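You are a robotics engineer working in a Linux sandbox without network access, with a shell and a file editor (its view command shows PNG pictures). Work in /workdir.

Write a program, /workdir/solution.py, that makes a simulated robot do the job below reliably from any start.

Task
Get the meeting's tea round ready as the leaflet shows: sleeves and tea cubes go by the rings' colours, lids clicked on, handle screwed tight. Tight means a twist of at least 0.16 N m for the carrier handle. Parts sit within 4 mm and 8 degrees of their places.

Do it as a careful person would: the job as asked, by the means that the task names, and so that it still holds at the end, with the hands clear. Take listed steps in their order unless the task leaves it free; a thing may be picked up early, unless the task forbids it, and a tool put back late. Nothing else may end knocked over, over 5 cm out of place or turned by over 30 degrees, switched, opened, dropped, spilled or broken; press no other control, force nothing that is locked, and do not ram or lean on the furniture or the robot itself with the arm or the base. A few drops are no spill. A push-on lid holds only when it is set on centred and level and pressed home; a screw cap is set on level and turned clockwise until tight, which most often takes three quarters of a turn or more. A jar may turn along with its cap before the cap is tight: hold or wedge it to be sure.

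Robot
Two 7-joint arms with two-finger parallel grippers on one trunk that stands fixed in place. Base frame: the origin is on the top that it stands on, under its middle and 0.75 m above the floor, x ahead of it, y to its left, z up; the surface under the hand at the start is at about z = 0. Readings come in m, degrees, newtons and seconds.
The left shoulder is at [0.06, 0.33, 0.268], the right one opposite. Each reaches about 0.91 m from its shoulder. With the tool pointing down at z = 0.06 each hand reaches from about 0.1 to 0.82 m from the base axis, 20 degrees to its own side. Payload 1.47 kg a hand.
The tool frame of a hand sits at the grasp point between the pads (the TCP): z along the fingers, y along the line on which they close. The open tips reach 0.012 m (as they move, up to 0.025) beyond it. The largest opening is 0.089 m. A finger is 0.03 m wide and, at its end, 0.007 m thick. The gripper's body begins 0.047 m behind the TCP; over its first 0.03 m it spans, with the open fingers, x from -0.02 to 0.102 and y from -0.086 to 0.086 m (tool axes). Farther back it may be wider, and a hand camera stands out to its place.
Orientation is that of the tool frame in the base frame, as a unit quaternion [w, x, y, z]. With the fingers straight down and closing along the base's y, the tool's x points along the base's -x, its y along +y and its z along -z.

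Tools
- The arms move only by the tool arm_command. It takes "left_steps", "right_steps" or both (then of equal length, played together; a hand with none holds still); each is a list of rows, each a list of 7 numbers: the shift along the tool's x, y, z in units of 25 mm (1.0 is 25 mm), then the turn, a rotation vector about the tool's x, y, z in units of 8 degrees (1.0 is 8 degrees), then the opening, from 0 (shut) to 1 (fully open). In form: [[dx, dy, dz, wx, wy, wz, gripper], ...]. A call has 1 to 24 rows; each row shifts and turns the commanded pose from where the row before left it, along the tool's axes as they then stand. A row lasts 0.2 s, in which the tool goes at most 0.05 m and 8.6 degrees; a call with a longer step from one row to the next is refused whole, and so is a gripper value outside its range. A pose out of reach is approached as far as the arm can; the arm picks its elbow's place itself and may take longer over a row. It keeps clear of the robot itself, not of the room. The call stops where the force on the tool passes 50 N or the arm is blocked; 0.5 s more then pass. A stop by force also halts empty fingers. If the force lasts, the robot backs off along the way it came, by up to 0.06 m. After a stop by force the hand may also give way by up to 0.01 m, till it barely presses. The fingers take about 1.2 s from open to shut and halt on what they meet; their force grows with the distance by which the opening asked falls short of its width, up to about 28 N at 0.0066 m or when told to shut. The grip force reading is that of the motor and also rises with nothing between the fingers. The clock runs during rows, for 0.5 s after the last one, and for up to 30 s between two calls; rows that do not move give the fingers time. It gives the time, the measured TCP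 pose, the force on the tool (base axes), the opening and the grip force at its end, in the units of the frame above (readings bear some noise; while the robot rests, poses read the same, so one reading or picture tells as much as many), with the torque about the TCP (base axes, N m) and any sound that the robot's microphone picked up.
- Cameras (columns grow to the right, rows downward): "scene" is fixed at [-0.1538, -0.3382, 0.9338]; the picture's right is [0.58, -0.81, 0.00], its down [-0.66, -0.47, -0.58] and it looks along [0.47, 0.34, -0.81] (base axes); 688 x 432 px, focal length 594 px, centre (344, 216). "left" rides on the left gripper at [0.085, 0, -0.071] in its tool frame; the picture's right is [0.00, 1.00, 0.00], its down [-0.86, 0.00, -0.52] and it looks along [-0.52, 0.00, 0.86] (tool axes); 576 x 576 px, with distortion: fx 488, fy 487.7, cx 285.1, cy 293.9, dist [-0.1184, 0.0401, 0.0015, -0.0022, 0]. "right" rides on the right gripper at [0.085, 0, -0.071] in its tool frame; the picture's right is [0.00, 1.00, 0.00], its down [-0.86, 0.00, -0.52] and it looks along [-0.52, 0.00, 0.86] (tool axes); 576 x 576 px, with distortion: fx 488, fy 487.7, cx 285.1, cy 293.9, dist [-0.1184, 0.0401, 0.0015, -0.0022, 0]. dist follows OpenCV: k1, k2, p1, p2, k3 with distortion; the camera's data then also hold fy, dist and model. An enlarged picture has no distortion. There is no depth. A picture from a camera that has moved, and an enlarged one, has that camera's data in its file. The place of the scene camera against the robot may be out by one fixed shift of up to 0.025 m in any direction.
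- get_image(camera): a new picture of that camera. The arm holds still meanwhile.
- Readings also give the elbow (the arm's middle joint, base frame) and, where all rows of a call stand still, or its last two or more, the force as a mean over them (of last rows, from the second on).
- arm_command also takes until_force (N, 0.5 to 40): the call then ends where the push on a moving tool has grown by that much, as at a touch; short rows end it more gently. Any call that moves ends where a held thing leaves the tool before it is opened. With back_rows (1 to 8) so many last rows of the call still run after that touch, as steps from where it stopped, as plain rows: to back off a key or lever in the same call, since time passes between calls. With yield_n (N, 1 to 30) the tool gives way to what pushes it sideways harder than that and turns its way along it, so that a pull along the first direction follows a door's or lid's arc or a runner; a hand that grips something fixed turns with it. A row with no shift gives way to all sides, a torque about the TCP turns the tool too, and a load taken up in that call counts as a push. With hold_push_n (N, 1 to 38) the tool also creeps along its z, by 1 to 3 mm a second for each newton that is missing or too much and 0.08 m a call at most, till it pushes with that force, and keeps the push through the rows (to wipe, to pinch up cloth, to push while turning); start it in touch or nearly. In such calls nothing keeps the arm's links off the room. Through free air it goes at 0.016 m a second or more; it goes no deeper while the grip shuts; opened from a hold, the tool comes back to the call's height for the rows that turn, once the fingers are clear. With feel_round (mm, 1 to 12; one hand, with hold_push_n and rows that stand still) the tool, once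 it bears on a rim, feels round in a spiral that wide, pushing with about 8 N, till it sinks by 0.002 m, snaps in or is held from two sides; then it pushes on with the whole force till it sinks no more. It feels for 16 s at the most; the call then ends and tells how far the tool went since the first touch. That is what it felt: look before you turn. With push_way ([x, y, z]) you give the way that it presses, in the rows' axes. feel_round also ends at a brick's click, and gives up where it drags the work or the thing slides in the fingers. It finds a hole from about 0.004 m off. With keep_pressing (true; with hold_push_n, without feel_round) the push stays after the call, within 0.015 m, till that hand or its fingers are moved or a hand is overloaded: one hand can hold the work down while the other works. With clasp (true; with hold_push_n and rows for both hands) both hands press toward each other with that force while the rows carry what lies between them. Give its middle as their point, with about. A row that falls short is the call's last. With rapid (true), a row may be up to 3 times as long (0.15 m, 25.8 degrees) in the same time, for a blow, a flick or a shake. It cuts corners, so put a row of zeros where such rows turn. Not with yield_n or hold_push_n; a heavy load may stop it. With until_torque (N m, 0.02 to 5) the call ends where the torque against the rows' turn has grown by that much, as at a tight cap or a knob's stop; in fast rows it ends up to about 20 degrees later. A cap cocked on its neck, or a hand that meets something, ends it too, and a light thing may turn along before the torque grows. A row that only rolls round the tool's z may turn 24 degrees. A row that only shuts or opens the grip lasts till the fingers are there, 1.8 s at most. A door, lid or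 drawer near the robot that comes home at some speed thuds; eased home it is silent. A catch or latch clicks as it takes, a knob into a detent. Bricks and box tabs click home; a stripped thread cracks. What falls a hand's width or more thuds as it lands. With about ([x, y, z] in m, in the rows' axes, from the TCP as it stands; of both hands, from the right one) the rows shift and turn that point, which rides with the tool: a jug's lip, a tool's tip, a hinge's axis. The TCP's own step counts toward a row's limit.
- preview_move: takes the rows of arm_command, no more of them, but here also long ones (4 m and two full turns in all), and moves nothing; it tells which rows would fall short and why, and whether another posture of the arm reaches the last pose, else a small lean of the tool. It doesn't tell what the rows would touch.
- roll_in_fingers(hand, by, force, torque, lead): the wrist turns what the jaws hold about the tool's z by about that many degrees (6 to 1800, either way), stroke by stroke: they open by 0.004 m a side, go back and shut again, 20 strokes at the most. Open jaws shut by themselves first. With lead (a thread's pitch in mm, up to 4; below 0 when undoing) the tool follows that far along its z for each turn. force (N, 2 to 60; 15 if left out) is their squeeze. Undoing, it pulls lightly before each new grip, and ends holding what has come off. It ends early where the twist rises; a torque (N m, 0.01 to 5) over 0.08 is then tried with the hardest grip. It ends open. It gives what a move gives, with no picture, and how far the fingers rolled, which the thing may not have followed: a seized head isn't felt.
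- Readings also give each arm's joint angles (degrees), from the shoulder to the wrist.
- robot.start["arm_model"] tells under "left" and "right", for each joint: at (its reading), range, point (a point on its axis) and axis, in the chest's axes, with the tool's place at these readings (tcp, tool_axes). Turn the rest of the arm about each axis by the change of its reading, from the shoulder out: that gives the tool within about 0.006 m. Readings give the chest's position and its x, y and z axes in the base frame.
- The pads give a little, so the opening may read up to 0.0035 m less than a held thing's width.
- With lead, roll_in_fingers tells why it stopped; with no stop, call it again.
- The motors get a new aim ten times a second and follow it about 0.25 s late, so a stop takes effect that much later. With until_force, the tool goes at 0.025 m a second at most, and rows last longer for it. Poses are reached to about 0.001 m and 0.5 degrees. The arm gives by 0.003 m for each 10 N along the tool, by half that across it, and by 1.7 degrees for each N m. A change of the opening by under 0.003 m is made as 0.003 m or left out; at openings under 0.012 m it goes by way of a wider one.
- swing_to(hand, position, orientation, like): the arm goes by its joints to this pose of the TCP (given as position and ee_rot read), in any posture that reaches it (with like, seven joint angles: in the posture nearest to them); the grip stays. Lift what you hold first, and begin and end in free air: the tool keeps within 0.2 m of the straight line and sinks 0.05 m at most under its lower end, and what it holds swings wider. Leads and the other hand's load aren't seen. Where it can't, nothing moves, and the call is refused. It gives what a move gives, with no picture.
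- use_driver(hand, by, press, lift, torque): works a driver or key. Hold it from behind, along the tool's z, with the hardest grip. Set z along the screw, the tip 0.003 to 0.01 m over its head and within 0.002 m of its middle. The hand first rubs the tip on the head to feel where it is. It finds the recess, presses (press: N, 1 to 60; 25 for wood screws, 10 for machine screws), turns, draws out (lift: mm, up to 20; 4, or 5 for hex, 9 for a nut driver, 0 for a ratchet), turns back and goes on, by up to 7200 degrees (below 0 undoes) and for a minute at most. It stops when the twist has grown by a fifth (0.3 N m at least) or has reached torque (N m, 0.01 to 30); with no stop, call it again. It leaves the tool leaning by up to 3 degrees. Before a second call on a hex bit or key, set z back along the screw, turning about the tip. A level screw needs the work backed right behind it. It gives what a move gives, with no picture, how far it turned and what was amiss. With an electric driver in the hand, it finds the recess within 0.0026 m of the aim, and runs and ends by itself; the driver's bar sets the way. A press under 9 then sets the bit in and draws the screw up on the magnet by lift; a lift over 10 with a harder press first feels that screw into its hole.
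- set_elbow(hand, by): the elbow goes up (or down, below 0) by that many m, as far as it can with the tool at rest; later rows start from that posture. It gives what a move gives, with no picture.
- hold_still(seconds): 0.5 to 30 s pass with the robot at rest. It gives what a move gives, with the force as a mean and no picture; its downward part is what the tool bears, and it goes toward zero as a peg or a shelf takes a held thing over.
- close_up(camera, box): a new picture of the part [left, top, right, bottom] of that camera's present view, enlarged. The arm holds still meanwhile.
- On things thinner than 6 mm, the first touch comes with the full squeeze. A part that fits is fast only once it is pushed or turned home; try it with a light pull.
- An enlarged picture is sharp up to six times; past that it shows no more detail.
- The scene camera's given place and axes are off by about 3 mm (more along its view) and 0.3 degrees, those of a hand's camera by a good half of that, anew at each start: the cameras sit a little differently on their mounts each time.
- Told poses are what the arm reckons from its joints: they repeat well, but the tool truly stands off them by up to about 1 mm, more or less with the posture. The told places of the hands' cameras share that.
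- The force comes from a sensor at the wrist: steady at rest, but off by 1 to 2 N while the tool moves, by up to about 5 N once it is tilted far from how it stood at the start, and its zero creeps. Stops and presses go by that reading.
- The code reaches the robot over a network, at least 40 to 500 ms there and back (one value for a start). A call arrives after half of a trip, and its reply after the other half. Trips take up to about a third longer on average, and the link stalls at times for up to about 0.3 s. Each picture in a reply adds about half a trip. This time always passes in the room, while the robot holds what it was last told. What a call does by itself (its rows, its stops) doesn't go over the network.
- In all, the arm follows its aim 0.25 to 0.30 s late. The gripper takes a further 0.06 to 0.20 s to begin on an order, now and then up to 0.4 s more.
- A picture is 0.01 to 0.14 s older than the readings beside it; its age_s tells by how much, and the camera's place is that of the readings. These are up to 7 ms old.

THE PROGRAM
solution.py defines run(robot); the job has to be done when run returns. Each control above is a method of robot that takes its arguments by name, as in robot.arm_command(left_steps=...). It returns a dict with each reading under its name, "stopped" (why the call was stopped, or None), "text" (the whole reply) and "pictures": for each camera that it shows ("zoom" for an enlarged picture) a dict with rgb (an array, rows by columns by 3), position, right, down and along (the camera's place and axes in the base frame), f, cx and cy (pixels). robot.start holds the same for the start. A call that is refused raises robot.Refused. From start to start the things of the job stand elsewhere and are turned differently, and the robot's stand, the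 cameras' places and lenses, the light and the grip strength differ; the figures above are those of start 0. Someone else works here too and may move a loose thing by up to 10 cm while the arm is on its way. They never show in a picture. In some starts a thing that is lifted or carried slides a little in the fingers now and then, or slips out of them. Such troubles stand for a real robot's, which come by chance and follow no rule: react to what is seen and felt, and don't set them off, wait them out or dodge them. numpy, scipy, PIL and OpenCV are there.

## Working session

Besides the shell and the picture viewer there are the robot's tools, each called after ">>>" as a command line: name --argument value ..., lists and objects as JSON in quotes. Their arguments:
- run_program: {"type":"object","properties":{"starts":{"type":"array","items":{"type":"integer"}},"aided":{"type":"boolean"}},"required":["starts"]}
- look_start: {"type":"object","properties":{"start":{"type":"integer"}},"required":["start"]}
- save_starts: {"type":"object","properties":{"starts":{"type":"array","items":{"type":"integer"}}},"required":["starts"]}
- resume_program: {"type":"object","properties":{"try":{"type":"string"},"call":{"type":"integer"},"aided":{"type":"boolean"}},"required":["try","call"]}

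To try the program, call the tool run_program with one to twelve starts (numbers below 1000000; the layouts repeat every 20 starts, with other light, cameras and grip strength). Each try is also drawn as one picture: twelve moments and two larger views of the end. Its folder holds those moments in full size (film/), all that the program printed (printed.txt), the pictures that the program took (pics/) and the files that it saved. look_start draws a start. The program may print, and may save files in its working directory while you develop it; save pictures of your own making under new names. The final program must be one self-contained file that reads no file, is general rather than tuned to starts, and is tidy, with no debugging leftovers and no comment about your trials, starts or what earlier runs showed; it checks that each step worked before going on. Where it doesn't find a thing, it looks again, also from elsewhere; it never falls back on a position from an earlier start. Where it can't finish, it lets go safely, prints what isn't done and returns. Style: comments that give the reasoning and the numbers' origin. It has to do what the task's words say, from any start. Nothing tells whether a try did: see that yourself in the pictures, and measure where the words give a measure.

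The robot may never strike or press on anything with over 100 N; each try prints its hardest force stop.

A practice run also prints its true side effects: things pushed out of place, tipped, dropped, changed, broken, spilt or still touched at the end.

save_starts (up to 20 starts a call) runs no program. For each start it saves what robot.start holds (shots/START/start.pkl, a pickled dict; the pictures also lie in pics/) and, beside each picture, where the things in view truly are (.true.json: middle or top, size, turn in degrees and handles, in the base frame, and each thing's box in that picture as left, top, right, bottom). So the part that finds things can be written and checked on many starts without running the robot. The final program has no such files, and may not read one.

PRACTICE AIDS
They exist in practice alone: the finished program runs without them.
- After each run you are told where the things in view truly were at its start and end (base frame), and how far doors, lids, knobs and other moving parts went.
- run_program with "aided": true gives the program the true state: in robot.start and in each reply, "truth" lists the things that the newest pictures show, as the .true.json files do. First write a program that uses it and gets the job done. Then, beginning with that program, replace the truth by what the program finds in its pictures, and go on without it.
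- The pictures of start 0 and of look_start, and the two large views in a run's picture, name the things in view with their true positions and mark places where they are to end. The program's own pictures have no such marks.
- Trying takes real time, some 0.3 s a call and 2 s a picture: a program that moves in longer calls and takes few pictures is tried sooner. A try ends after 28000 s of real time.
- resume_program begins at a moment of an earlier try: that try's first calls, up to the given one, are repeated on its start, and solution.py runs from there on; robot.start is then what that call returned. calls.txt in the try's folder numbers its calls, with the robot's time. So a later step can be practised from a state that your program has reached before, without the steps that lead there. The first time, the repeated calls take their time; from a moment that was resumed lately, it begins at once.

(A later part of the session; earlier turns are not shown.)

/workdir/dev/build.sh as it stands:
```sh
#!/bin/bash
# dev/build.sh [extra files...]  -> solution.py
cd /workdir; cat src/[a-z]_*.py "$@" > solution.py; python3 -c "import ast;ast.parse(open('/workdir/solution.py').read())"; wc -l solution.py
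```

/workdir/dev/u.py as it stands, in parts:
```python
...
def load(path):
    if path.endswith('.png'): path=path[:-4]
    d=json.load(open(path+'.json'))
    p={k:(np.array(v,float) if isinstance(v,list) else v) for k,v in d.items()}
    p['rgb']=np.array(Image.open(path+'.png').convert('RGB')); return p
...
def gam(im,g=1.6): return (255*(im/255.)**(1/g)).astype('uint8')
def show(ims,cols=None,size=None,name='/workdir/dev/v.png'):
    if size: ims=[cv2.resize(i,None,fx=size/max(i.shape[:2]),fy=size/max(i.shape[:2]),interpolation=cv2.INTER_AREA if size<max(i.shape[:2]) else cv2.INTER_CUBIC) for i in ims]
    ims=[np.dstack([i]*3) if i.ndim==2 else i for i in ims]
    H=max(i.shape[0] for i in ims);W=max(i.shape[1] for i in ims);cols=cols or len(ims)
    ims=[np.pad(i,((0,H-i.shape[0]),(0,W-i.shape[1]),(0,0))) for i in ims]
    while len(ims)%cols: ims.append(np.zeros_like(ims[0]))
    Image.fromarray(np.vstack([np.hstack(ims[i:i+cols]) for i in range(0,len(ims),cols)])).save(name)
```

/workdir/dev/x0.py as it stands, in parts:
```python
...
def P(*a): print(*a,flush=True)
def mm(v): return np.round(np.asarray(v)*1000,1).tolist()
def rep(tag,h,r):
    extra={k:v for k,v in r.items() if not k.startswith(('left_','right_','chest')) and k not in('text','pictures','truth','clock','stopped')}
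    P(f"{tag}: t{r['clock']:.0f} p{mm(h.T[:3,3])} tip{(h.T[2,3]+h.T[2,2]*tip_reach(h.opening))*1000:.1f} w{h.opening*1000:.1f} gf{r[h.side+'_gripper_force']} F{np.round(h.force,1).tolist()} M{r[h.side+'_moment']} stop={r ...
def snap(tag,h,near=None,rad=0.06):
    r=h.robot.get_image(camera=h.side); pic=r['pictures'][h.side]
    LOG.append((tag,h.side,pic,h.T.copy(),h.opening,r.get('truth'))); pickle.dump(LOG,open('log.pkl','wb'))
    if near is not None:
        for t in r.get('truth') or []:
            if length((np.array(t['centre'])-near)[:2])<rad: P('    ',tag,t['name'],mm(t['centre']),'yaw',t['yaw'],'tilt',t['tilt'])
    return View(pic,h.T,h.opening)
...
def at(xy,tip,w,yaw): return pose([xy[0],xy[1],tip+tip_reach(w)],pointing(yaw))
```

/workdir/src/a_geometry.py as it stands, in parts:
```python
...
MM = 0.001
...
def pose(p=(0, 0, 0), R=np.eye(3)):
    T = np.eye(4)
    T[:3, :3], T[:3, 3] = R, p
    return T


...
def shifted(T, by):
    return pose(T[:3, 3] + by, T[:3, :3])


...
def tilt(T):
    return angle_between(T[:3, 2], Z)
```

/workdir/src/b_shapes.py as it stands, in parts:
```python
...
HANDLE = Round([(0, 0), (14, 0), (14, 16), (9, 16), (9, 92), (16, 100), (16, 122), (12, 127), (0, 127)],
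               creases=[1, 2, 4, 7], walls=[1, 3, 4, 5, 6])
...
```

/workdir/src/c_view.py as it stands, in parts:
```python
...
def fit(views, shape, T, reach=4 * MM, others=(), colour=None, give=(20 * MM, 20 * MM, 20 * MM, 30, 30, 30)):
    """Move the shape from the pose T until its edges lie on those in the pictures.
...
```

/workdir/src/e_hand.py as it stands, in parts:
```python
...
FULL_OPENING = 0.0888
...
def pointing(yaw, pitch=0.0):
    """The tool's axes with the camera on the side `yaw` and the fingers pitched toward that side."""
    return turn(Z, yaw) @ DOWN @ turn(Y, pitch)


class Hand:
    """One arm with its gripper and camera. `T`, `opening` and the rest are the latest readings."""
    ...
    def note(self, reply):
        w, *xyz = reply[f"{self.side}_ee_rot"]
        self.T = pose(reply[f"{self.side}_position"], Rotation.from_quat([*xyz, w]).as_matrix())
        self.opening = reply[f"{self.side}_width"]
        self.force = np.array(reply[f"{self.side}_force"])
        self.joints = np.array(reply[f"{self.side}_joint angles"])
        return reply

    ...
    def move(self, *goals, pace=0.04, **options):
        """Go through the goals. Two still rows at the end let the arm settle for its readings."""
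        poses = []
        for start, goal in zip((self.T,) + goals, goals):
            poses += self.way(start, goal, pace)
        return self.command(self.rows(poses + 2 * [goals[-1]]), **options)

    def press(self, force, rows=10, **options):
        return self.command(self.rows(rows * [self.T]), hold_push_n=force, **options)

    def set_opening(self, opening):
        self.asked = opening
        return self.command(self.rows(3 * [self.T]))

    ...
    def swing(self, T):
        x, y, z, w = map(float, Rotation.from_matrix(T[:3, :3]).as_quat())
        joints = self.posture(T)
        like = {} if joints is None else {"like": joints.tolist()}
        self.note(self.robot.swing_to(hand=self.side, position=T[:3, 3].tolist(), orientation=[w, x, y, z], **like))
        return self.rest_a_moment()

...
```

```bash
cd /workdir; sed 's/{"left joints.*//' runs/010_start0/printed.txt | head -80
```

```text
watch [547.3, -105.5, 252.5]
     sleeve hover green cup sleeve [357.0, 210.0, 22.0] yaw -90.0 tilt 0
sleeve down: t17 p[357.0, 209.9, 42.3] tip25.6 w76.0 gf0.1 F[-0.3, 0.1, 0.3] M[-0.01, -0.04, 0.0] stop=None 
sleeve ask 62: t19 p[357.0, 210.0, 42.4] tip22.0 w62.0 gf0.0 F[-0.3, 0.2, 0.4] M[-0.03, -0.05, 0.0] stop=None 
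sleeve ask 58: t20 p[357.0, 210.0, 42.5] tip21.3 w58.4 gf1.6 F[-0.5, 0.3, 1.0] M[-0.04, -0.03, 0.0] stop=None 
sleeve ask 55: t22 p[357.1, 209.9, 41.8] tip20.0 w55.2 gf0.1 F[-0.4, 0.1, 0.3] M[0.0, -0.05, -0.01] stop=stopped in row 3 (left hand): the held thing left the tool; the commanded pose is now the measured one 
sleeve ask 52: t23 p[357.1, 209.9, 42.1] tip19.9 w52.4 gf1.3 F[-0.7, 0.1, 1.0] M[0.02, -0.06, 0.0] stop=None 
sleeve lift: t25 p[356.8, 209.8, 130.7] tip108.5 w52.4 gf0.6 F[-0.2, 0.0, 0.1] M[0.01, -0.04, -0.01] stop=None 
     sleeve lifted green cup sleeve [357.0, 210.0, 111.0] yaw -90.0 tilt 0
     sleeve over green cup sleeve [431.0, 99.0, 60.0] yaw -90.0 tilt 0
sleeve touch: t30 p[429.9, 98.2, 62.6] tip40.4 w52.4 gf1.0 F[-0.2, 0.1, 0.3] M[-0.02, -0.03, -0.02] stop=stopped in row 9 (left hand): the force on the tool changed by as much as was asked; the commanded pose now lies on the row's line, as far along as the tool got 
clock: 30.5
left_position: [0.4299, 0.0982, 0.0626]
left_ee_rot: [-0.002, 0.985, 0.174, 0.001]
left_force: [-0.2, 0.1, 0.3]
left_moment: [-0.02, -0.03, -0.02]
left_width: 0.0524
left_gripper_force: 1.0
left_joint angles: [26.2, 10.1, 5.9, 135.4, -2.2, 34.7, 53.8]
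left_elbow: [0.1499, 0.2799, 0.5471]
right_position: [0.5473, -0.1055, 0.2526]
right_ee_rot: [-0.121, 0.841, -0.484, -0.21]
right_force: [-0.2, -0.3, 0.2]
right_moment: [0.03, -0.02, -0.04]
right_width: 0.0888
right_gripper_force: 0.0
right_joint angles: [18.4, 17.4, -5.9, 93.1, 28.8, 80.2, 64.9]
right_elbow: [0.1921, -0.2921, 0.5319]
left joints allow a turn about the tool's z of: [270.0, -130.0]
chest position: [-0.0001, 0.0001, 0.268]
chest axes: [[1.0, 0.0, 0.0], [0.0, 1.0, 0.0], [0.0, 0.0, 1.0]]
stopped in row 9 (left hand): the force on the tool changed by as much as was asked; the commanded pose now lies on the row's line, as far along as the tool got
rest: t32 p[430.1, 98.1, 62.7] tip40.5 w52.4 gf1.0 F[-0.2, 0.0, 0.2] M[0.0, -0.02, -0.01] stop=None 
still: t33 p[430.0, 98.1, 62.7] tip40.5 w52.4 gf0.2 F[-0.3, 0.1, 0.3] M[-0.02, -0.04, -0.01] stop=None 
sleeve open: t35 p[430.1, 98.1, 62.7] tip44.9 w72.4 gf0.1 F[-0.3, 0.0, 0.2] M[0.0, -0.04, -0.02] stop=None 
     sleeve released green cup sleeve [430.0, 98.0, 44.0] yaw -90.0 tilt 0
     sleeve after green cup sleeve [430.0, 98.0, 44.0] yaw -90.0 tilt 0
     cup hover small tea cup [357.0, 305.0, 38.0] yaw -90.0 tilt 0
cup down: t43 p[357.7, 305.1, 77.7] tip61.7 w78.4 gf0.1 F[-0.3, 0.0, 0.2] M[0.01, -0.05, 0.0] stop=None 
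cup ask 64: t45 p[357.8, 305.1, 77.7] tip57.8 w64.4 gf0.0 F[-0.2, 0.0, 0.4] M[0.01, -0.03, 0.0] stop=None 
cup ask 60: t47 p[357.6, 304.4, 77.3] tip56.6 w60.8 gf0.8 F[-0.2, 0.1, -0.1] M[-0.01, -0.04, 0.0] stop=stopped in row 3 (left hand): the held thing left the tool; the commanded pose is now the measured one 
cup ask 57: t49 p[357.9, 304.4, 77.3] tip56.1 w58.0 gf2.8 F[-0.2, 0.0, 0.3] M[0.0, -0.04, -0.01] stop=stopped in row 3 (left hand): the held thing left the tool; the commanded pose is now the measured one 
cup ask 54: t51 p[358.0, 304.4, 77.6] tip55.9 w55.6 gf4.3 F[-0.2, 0.1, -0.1] M[-0.02, -0.04, -0.01] stop=None 
cup lift: t52 p[357.3, 305.1, 130.5] tip108.8 w55.6 gf3.9 F[-0.1, 0.1, 0.1] M[-0.02, -0.02, -0.03] stop=None 
     cup lifted small tea cup [357.0, 305.0, 91.0] yaw -90.0 tilt 0
     cup over green cup sleeve [430.0, 98.0, 44.0] yaw -90.0 tilt 0
     cup over small tea cup [429.0, 98.0, 66.0] yaw -70.0 tilt 0
cup touch: t58 p[429.6, 97.6, 82.8] tip61.1 w55.6 gf4.0 F[-0.6, 0.1, 0.0] M[-0.03, -0.07, -0.01] stop=stopped in row 11 (left hand): the force on the tool changed by as much as was asked; the commanded pose now lies on the row's line, as far along as the tool got 
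cup open: t61 p[429.3, 98.3, 82.9] tip65.6 w74.0 gf0.0 F[-0.4, 0.0, 0.1] M[0.0, -0.05, -0.02] stop=None 
     cup released green cup sleeve [430.0, 98.0, 44.0] yaw -90.0 tilt 0
     cup released small tea cup [430.0, 97.0, 45.0] yaw -68.0 tilt 0
     cup after green cup sleeve [430.0, 98.0, 44.0] yaw -90.0 tilt 0
     cup after small tea cup [430.0, 97.0, 45.0] yaw -68.0 tilt 0
     cube hover red tea cube [210.0, 183.0, 20.0] yaw -133.0 tilt 0
cube down: t70 p[210.0, 183.4, 51.2] tip27.3 w40.0 gf0.0 F[-0.4, 0.3, 0.0] M[-0.06, -0.05, -0.02] stop=None 
cube ask 26: t72 p[210.0, 183.4, 51.2] tip26.3 w26.0 gf0.0 F[-0.3, 0.1, 0.2] M[-0.02, -0.04, -0.02] stop=None 
cube ask 22: t73 p[210.1, 183.4, 51.2] tip26.3 w24.0 gf17.8 F[-0.1, 0.0, 0.4] M[0.0, -0.04, -0.01] stop=None 
cube ask 19: t75 p[210.1, 183.4, 51.2] tip26.3 w24.0 gf17.9 F[-0.3, 0.1, 0.3] M[-0.02, -0.05, -0.02] stop=None 
cube lift: t76 p[209.9, 182.6, 134.6] tip109.7 w24.0 gf17.2 F[-0.3, 0.2, 0.1] M[-0.03, -0.04, -0.01] stop=None 
     cube lifted red tea cube [210.0, 182.0, 104.0] yaw -133.0 tilt 0
     cube over green cup sleeve [430.0, 98.0, 44.0] yaw -90.0 tilt 0
     cube over red tea cube [431.0, 99.0, 69.0] yaw -90.0 tilt 0
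     cube over small tea cup [430.0, 97.0, 46.0] yaw -67.0 tilt 0
cube touch: t83 p[430.8, 98.3, 82.6] tip57.7 w24.0 gf17.5 F[-0.6, 0.6, 0.8] M[-0.04, -0.07, -0.01] stop=stopped in row 11 (left hand): the force on the tool changed by as much as was asked; the commanded pose now lies on the row's line, as far along as the tool got 
     cube touch green cup sleeve [429.0, 101.0, 44.0] yaw -89.0 tilt 2
     cube touch red tea cube [431.0, 98.0, 51.0] yaw -90.0 tilt 0
     cube touch small tea cup [431.0, 99.0, 46.0] yaw -67.0 tilt 1
cube up: t85 p[430.2, 98.2, 89.8] tip64.9 w24.0 gf17.9 F[-0.2, 0.3, -0.2] M[-0.05, -0.04, -0.01] stop=None 
cube open: t87 p[430.2, 98.3, 89.8] tip65.0 w26.4 gf0.0 F[0.1, 0.1, -0.1] M[-0.03, -0.02, -0.01] stop=None 
     cube released green cup sleeve [429.0, 101.0, 44.0] yaw -88.0 tilt 0
     cube released red tea cube [431.0, 98.0, 34.0] yaw -91.0 tilt 0
     cube released small tea cup [431.0, 98.0, 47.0] yaw -68.0 tilt 0
     cube after green cup sleeve [429.0, 101.0, 124.0] yaw -89.0 tilt 2
     cube after red tea cube [432.0, 99.0, 114.0] yaw -91.0 tilt 2
     cube after small tea cup [432.0, 99.0, 127.0] yaw -68.0 tilt 2
     lid hover cup lid [345.0, 388.0, 17.0] yaw -179.0 tilt 0
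lid down: t95 p[345.4, 387.7, 38.5] tip19.7 w68.8 gf0.0 F[-0.3, 0.1, 0.0] M[0.01, -0.05, -0.01] stop=None 
lid ask 55: t97 p[345.4, 387.7, 38.5] tip16.7 w54.8 gf0.0 F[-0.3, -0.1, -0.1] M[0.03, -0.04, 0.0] stop=None 
lid ask 51: t98 p[345.4, 387.7, 38.5] tip16.1 w51.6 gf1.6 F[-0.4, 0.0, 0.1] M[0.02, -0.06, 0.0] stop=None 
lid ask 48: t100 p[345.4, 387.7, 38.6] tip16.2 w51.6 gf15.1 F[-0.5, -0.1, 0.4] M[0.02, -0.07, 0.0] stop=None 
```

View /workdir/runs/010_start0/film.png

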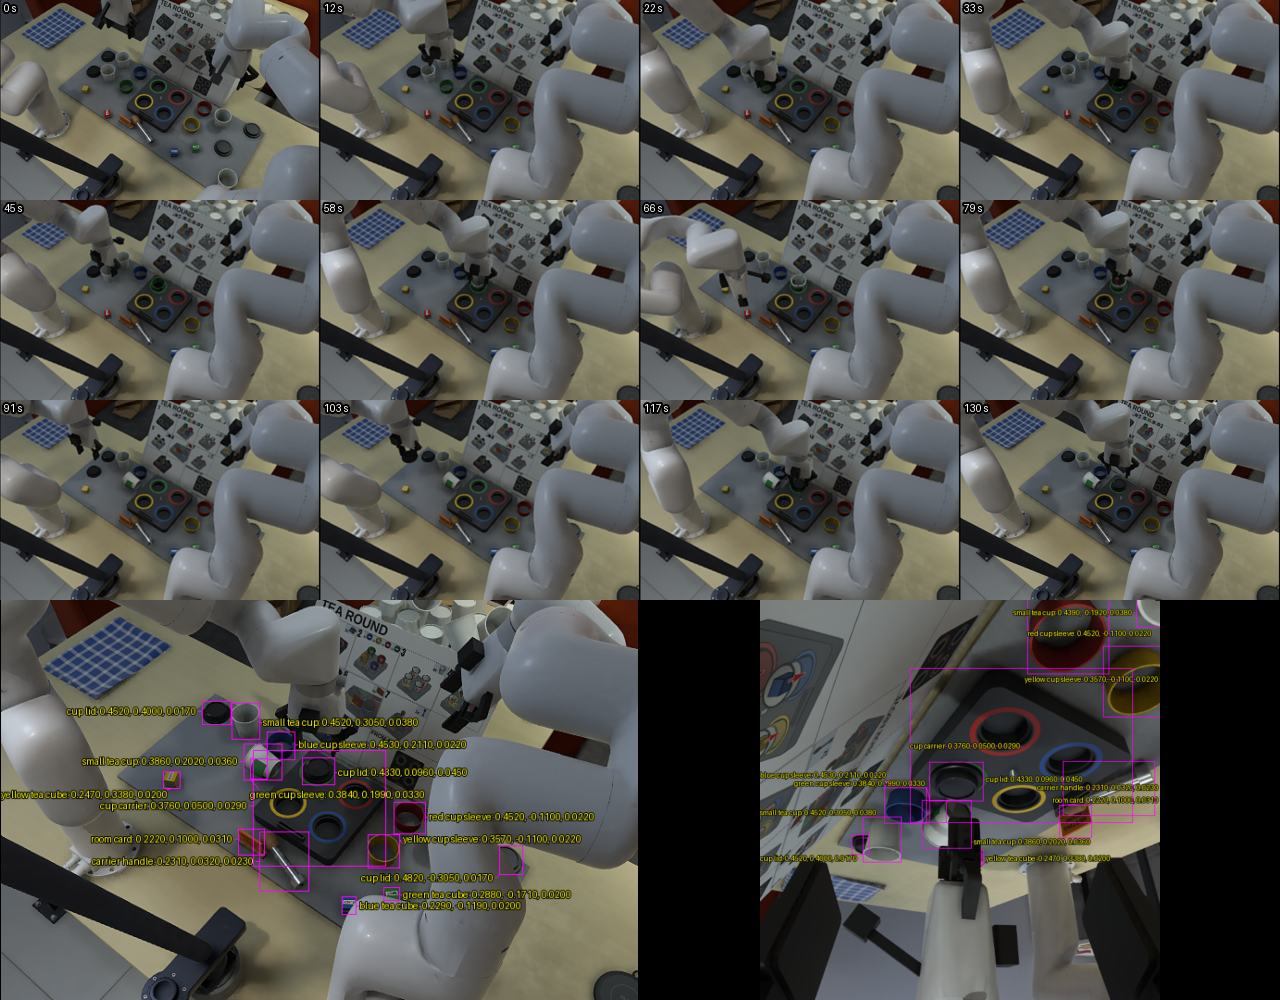

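```bash
cd /workdir; cat > dev/lg.py <<'EOF'
from v import *
# lg.py run cols size tag-substr...
run=glob.glob(f'/workdir/runs/{sys.argv[1]}*')[0]; L=pickle.load(open(run+'/log.pkl','rb'))
ims=[]
for tag,side,pic,T,w,tr in L:
    if any(k in tag for k in sys.argv[4:]):
        im=gam(np.array(pic['rgb']),1.7); im=np.ascontiguousarray(im[::-1,::-1]); s=int(sys.argv[3]); im=cv2.resize(im,None,fx=s/max(im.shape),fy=s/max(im.shape),interpolation=cv2.INTER_AREA)
        cv2.putText(im,tag,(3,14),0,0.5,(255,0,255),1); ims.append(im)
show(ims,int(sys.argv[2])); print([l[0] for l in L])
EOF
cd dev; python3 lg.py 010 3 420 side deep "cube touch" "cube rel" "sleeve lifted" "cup lifted"
```

```text
['sleeve hover', 'sleeve at', 'sleeve lifted', 'sleeve over', 'sleeve side', 'sleeve released', 'sleeve after', 'cup hover', 'cup at', 'cup lifted', 'cup over', 'cup side', 'cup released', 'cup after', 'cube hover', 'cube at', 'cube lifted', 'cube over', 'cube touch', 'cube deep', 'cube side', 'cube released', 'cube after', 'lid hover', 'lid at', 'lid lifted', 'lid over', 'lid touch', 'lid touch', 'lid side', 'lid released', 'lid after']
```

View /workdir/dev/v.png

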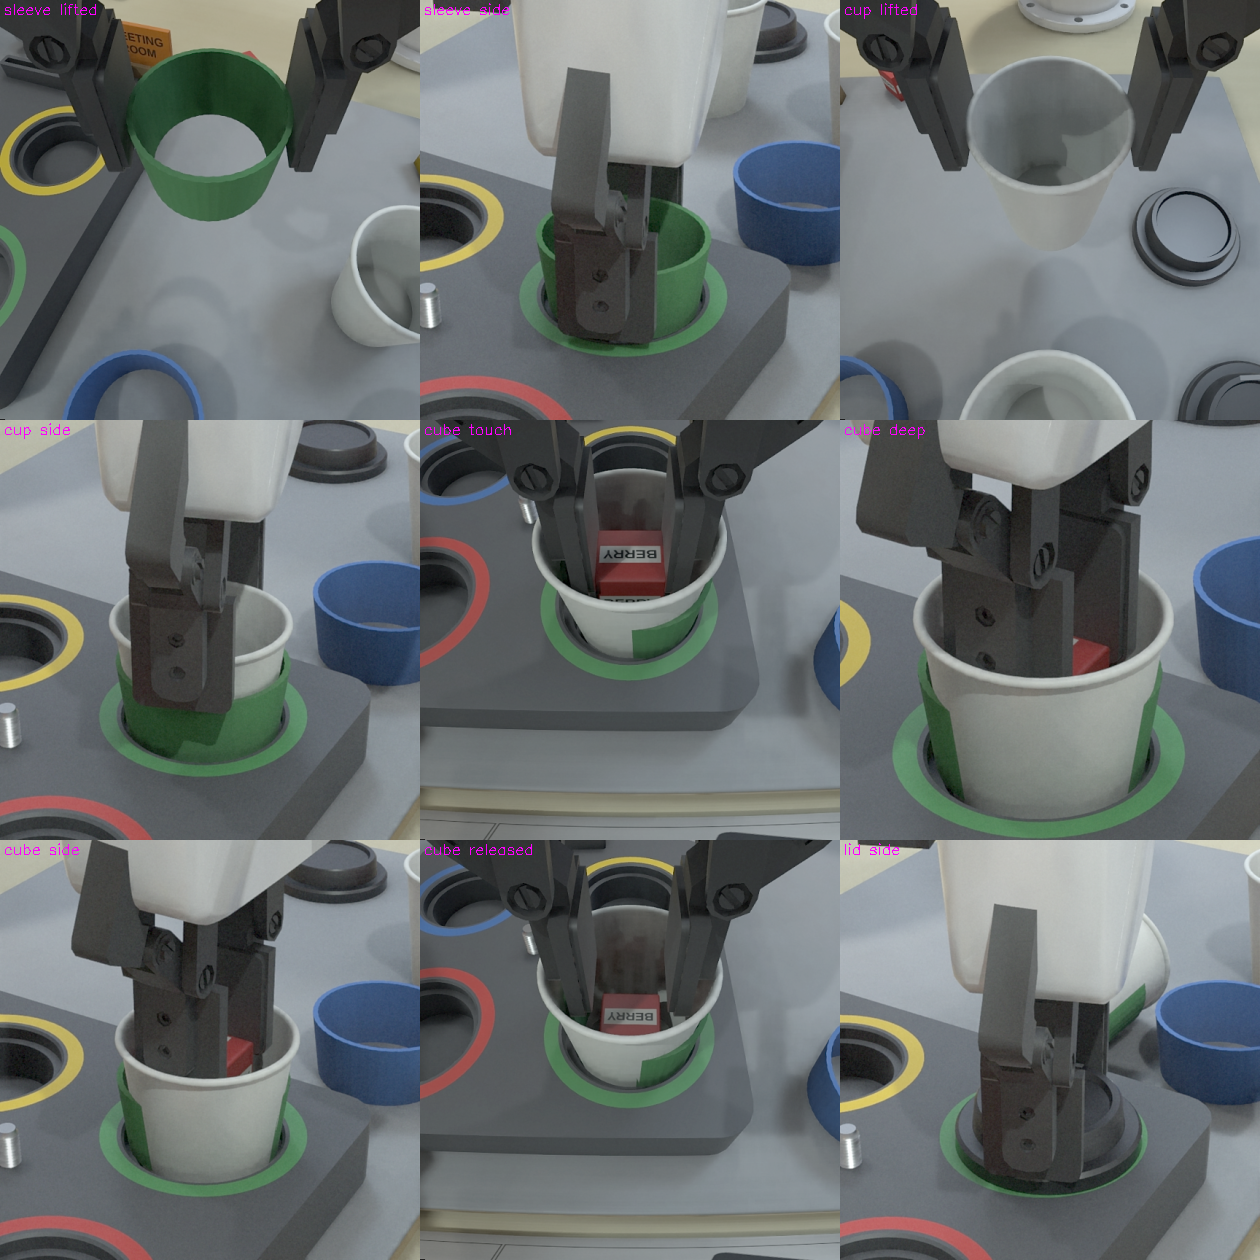

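```bash
cd /workdir/dev; python3 lg.py 010 3 420 "sleeve rel" "sleeve after" "cup rel" "cup after" "cube over" "cube after" "cube lifted" "lid lifted" "lid after"
```

```text
['sleeve hover', 'sleeve at', 'sleeve lifted', 'sleeve over', 'sleeve side', 'sleeve released', 'sleeve after', 'cup hover', 'cup at', 'cup lifted', 'cup over', 'cup side', 'cup released', 'cup after', 'cube hover', 'cube at', 'cube lifted', 'cube over', 'cube touch', 'cube deep', 'cube side', 'cube released', 'cube after', 'lid hover', 'lid at', 'lid lifted', 'lid over', 'lid touch', 'lid touch', 'lid side', 'lid released', 'lid after']
```

View /workdir/dev/v.png

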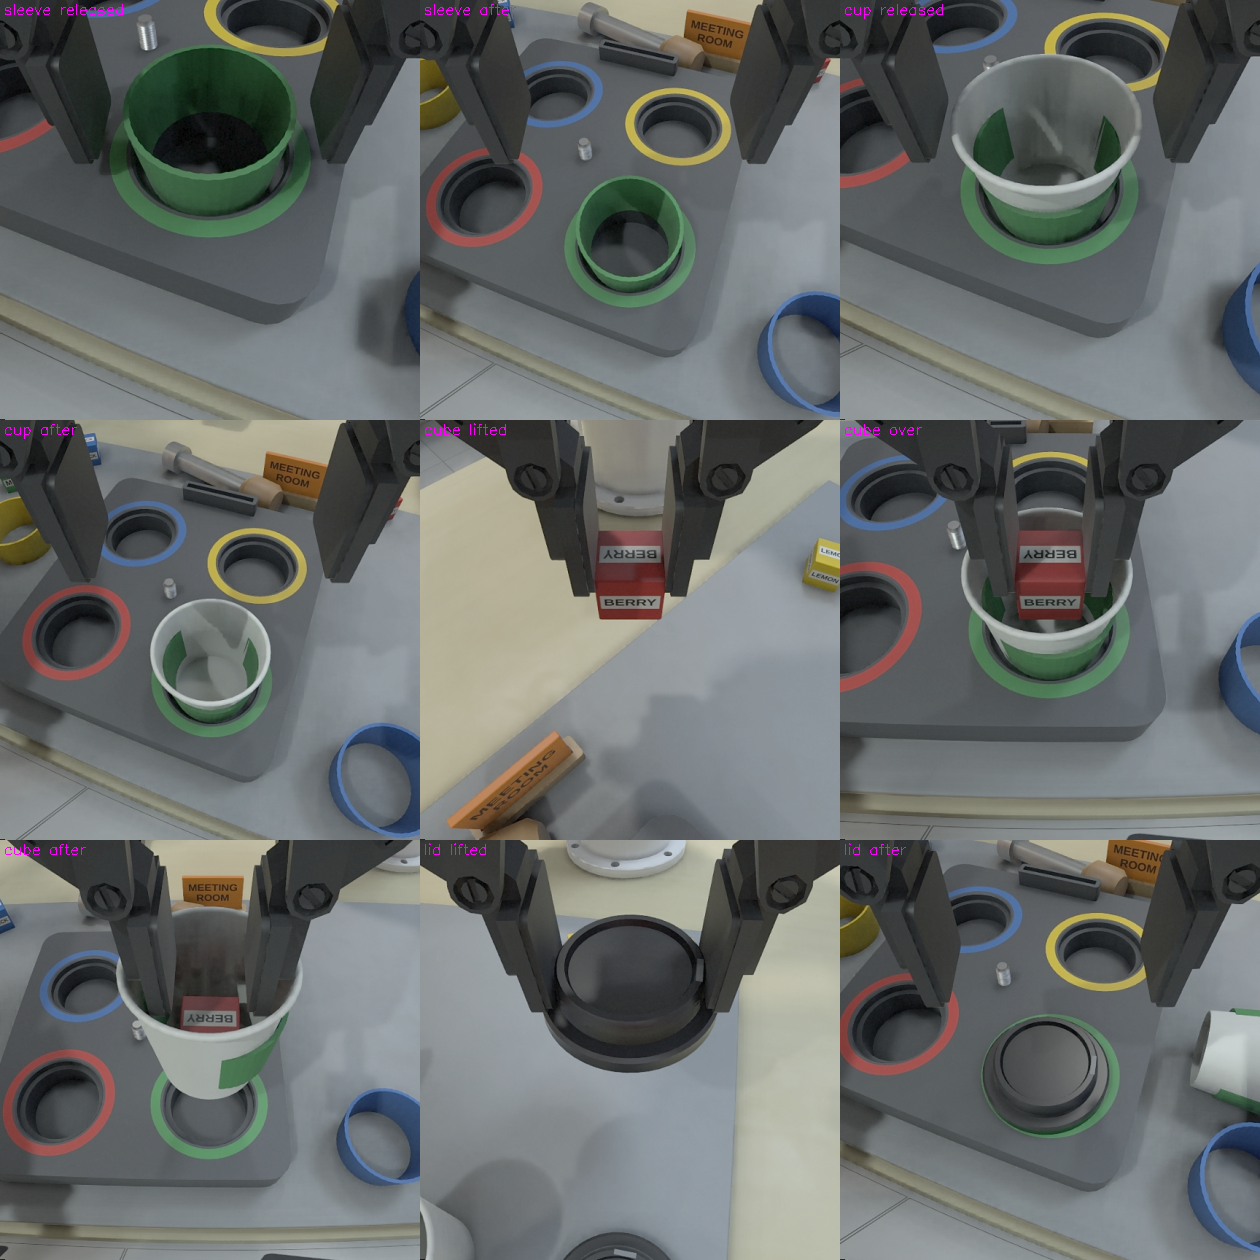

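>>> save_starts --starts '[20,40,60,80,100,120]'

```text
shots/20: start.pkl, pics/000_scene.true.json, pics/000_right.true.json, pics/000_left.true.json
shots/40: start.pkl, pics/000_scene.true.json, pics/000_right.true.json, pics/000_left.true.json
shots/60: start.pkl, pics/000_scene.true.json, pics/000_right.true.json, pics/000_left.true.json
shots/80: start.pkl, pics/000_scene.true.json, pics/000_right.true.json, pics/000_left.true.json
shots/100: start.pkl, pics/000_scene.true.json, pics/000_right.true.json, pics/000_left.true.json
shots/120: start.pkl, pics/000_scene.true.json, pics/000_right.true.json, pics/000_left.true.json
```

```bash
cd /workdir; python3 -c "
import pickle,json
for s in (0,20,40,60,80,100,120):
    d=pickle.load(open(f'shots/{s}/start.pkl','rb')); t=json.load(open(f'shots/{s}/pics/000_scene.true.json'))['things']
    print(s,d['left_position'],d['right_position'],[x['centre'] for x in t if x['name'] in('room card','green cup sleeve','red tea cube')], d['pictures']['left']['f'])
print(d.keys())
"
```

```text
0 [0.3973, 0.2371, 0.2875] [0.4329, -0.164, 0.2657] [[0.357, 0.21, 0.022], [0.21, 0.183, 0.02], [0.222, 0.1, 0.031]] 488.0
20 [0.3945, 0.2416, 0.3159] [0.3804, -0.093, 0.3597] [[0.357, 0.21, 0.022], [0.21, 0.183, 0.02], [0.222, 0.1, 0.031]] 488.0
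40 [0.43, 0.1714, 0.2562] [0.3701, -0.1255, 0.3363] [[0.357, 0.21, 0.022], [0.21, 0.183, 0.02], [0.222, 0.1, 0.031]] 488.0
60 [0.3574, 0.1595, 0.3445] [0.4217, -0.1904, 0.2651] [[0.357, 0.21, 0.022], [0.21, 0.183, 0.02], [0.222, 0.1, 0.031]] 488.0
80 [0.4531, 0.2738, 0.3393] [0.4334, -0.162, 0.3007] [[0.357, 0.21, 0.022], [0.21, 0.183, 0.02], [0.222, 0.1, 0.031]] 488.0
100 [0.4249, 0.1838, 0.3063] [0.3758, -0.1089, 0.3284] [[0.357, 0.21, 0.022], [0.21, 0.183, 0.02], [0.222, 0.1, 0.031]] 488.0
120 [0.3612, 0.1511, 0.3449] [0.3688, -0.1321, 0.3503] [[0.357, 0.21, 0.022], [0.21, 0.183, 0.02], [0.222, 0.1, 0.031]] 488.0
dict_keys(['stopped', 'text', 'clock', 'left_position', 'left_ee_rot', 'left_force', 'left_moment', 'left_width', 'left_gripper_force', 'left_joint angles', 'left_elbow', 'right_position', 'right_ee_rot', 'right_force', 'right_moment', 'right_width', 'right_gripper_force', 'right_joint angles', 'right_elbow', 'chest position', 'chest axes', 'pictures', 'arm_model'])
```

```bash
cd /workdir; sed -i "s/if not k.startswith(('left_','right_','chest'))/if not k.startswith(('left','right','chest'))/" dev/x0.py
cat >> dev/x0.py <<'EOF'
def tail(r):
    P('      >>',' | '.join(l for l in r['text'].split('\n') if not l.startswith(('left','right','chest','clock','truth'))))
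EOF
cat > dev/x2.py <<'EOF'
def run(robot):
    import os
    t0=time.time(); P(os.getcwd(),os.cpu_count())
    L,R=Hand(robot,'left'),Hand(robot,'right')
    x=robot.start['left_position'][0]
    mode={0.3973:'dia',0.3945:'wall',0.43:'card',0.4531:'cube',0.4249:'lid'}.get(x,'handle'); P(mode)
    park=lambda h: h.swing(pose([0.25,0.58*h.sign,0.32],pointing(20*h.sign)))
    def pick(h,name,xy,tip,w,yaw,squeeze,clear=0.016,up=0.11,look=True):
        h.asked=min(FULL_OPENING,w+clear)
        h.move(at(xy,up,w,yaw),at(xy,tip+0.01,w,yaw))
        h.move(at(xy,tip,w,yaw),until_force=4)
        for s in squeeze: rep(f'{name} ask {s*1000:.1f}',h,h.set_opening(s))
        rep(name+' lift',h,h.move(at(xy,up,w,yaw)))
        if look: snap(name+' lifted',h,np.r_[xy,0],0.04)
    SL=[(L,'green',(0.357,0.21)),(L,'blue',(0.452,0.21)),(R,'red',(0.452,-0.11)),(R,'yellow',(0.357,-0.11))]
    CU=[(L,'c1',(0.357,0.305)),(L,'c2',(0.452,0.305)),(R,'c3',(0.439,-0.192)),(R,'c4',(0.237,-0.317))]
    if mode in('dia','wall'):
        for h in (L,R):
            park(R if h is L else L); h.swing(at((0.357,0.2*h.sign),0.14,0.06,0))
            for i in ((0,1) if h is L else (2,3)):
                for kind,(_,name,xy),tip,w,asks in (('sleeve',SL[i],0.021,0.06,[58.5,57.5,56.5,55]),('cup',CU[i],0.057,0.062,[59,57,54,51])):
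                    yaw=45*h.sign
                    if mode=='dia':
                        pick(h,f'{kind} {name}',xy,tip,w,yaw,[asks[i]*MM],up=tip+0.04)
                        rep('shake',h,h.move(shifted(h.T,X*0.05),h.T))
                        rep('down',h,h.move(at(xy,tip+0.001,w,yaw),until_force=3))
                        h.set_opening(w+0.014)
                    else:
                        Rr=pointing(yaw); xy=np.array(xy)+Rr[:2,1]*(0.0255 if kind=='sleeve' else 0.0265)
                        pick(h,f'{kind} {name}',xy,tip,0.007,yaw,[[0,0.004,0,0.006][i]],up=tip+0.04)
                        rep('down',h,h.move(at(xy,tip+0.001,0.007,yaw),until_force=3))
                        h.set_opening(0.02)
                    h.move(shifted(h.T,Z*0.06)); snap(f'{kind} {name} after',h,np.r_[xy,0],0.04)
    if mode=='card':
        park(R); h=L; h.swing(at((0.222,0.1),0.14,0.004,-90))
        pick(h,'card',(0.222,0.1),0.036,0.004,-90,[0])
        for k,off in enumerate([(0,0),(0.0015,0.0015),(-0.002,0.0)]):
            xy=np.array([0.282,0.05])+off
            h.move(at(xy,0.10,0.004,-90),at(xy,0.081,0.004,-90)); snap(f'card over {k}',h,np.r_[xy,0],0.03)
            r=h.move(at(xy,0.05,0.004,-90),until_force=3,pace=0.002); rep('card touch',h,r); snap(f'card touch {k}',h,np.r_[xy,0],0.07)
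            if h.T[2,3]-0.025>0.072:
                r=h.press(8,feel_round=4); rep('feel',h,r); tail(r); snap(f'card felt {k}',h,np.r_[xy,0],0.07)
            if k<2: rep('out',h,h.move(shifted(h.T,Z*0.03)))
        h.set_opening(0.02); h.move(shifted(h.T,Z*0.06)); snap('card after',h,np.r_[xy,0],0.07)
    if mode in('cube','lid'):
        park(R); h=L; h.swing(at((0.357,0.305),0.14,0.06,0))
        for k,(cup,well,cube,cyaw,lid) in enumerate([((0.357,0.305),(0.43,0.098),(0.21,0.183),-43,(0.345,0.388)),((0.452,0.305),(0.334,0.098),(0.247,0.338),25,(0.452,0.4))]):
            W=np.r_[well,0]
            pick(h,'cup',cup,0.057,0.062,0,[0.057],look=False)
            h.move(at(well,0.12,0.062,0),at(well,0.075,0.062,0)); rep('cup touch',h,h.move(at(well,0.055,0.062,0),until_force=2,pace=0.002))
            h.set_opening(0.074); h.move(shifted(h.T,Z*0.06)); snap('cup after',h,W,0.03)
            if mode=='cube':
                pick(h,'cube',cube,0.027,0.024,cyaw,[0.021],look=False)
                tip=[0.076,0.070][k]
                h.move(at(well,0.11,0.024,0),at(well,0.085,0.024,0)); rep('cube in',h,h.move(at(well,tip,0.024,0),until_force=2,pace=0.002)); snap('cube in',h,W,0.03)
                r=h.set_opening(0.027); rep('cube open',h,r); tail(r); snap('cube open',h,W,0.03)
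                h.set_opening(0.02); h.move(shifted(h.T,Z*0.04)); snap('cube after',h,W,0.03)
            pick(h,'lid',lid,0.016,0.053,10,[0.048],look=False)
            off=np.array([0,0]) if mode=='cube' else np.array([[0.002,0],[0,0.0035]][k])
            h.move(at(well+off,0.11,0.053,0),at(well+off,0.088,0.053,0))
            rep('lid touch',h,h.move(at(well+off,0.070,0.053,0),until_force=2,pace=0.002)); snap('lid touch',h,W,0.03)
            for f in (5,10,15,20,26,32):
                r=h.press(f,6); rep(f'lid press {f}',h,r); tail(r)
                if 'click' in r['text']: break
            snap('lid pressed',h,W,0.03)
            if k==0: rep('lid pull',h,h.move(shifted(h.T,Z*0.006))); snap('lid pulled',h,W,0.03); h.move(shifted(h.T,-Z*0.006),until_force=2)
            h.set_opening(0.066); h.move(shifted(h.T,Z*0.05)); snap('lid after',h,W,0.03)
    if mode=='handle':
        park(L); h=R; h.swing(at((0.175,-0.055),0.17,0.032,70))
        v=snap('handle hover',h); T=fit([v],HANDLE,pose([0.175,-0.055,0.008]),give=(.02,.02,.001,1,1,1)); P(mm(T[:3,3]),tilt(T))
        pick(h,'handle',T[:2,3],0.111,0.032,70,[0],up=0.17)
        xy=np.array([0.332,0.0]); W=np.r_[xy,0]
        h.move(at(xy,0.17,0.032,50),at(xy,0.162,0.032,50)); snap('handle over',h,W,0.03)
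        r=h.move(at(xy,0.13,0.032,50),until_force=3,pace=0.002); rep('touch',h,r); snap('handle touch',h,W,0.03)
        r=h.press(8,feel_round=4); rep('feel',h,r); tail(r); snap('handle felt',h,W,0.03)
        for k in range(5):
            r=h.note(robot.roll_in_fingers(hand='right',by=1080,force=25,torque=0.2,lead=1.25)); rep('roll',h,r); tail(r); snap(f'rolled {k}',h,W,0.03)
            if r['stopped']: break
        h.asked=0.05; h.set_opening(0.05); h.move(shifted(h.T,Z*0.05)); snap('handle after',h,W,0.03)
    P('real',time.time()-t0)
EOF
dev/build.sh dev/x0.py dev/x2.py
```

```text
924 solution.py
```

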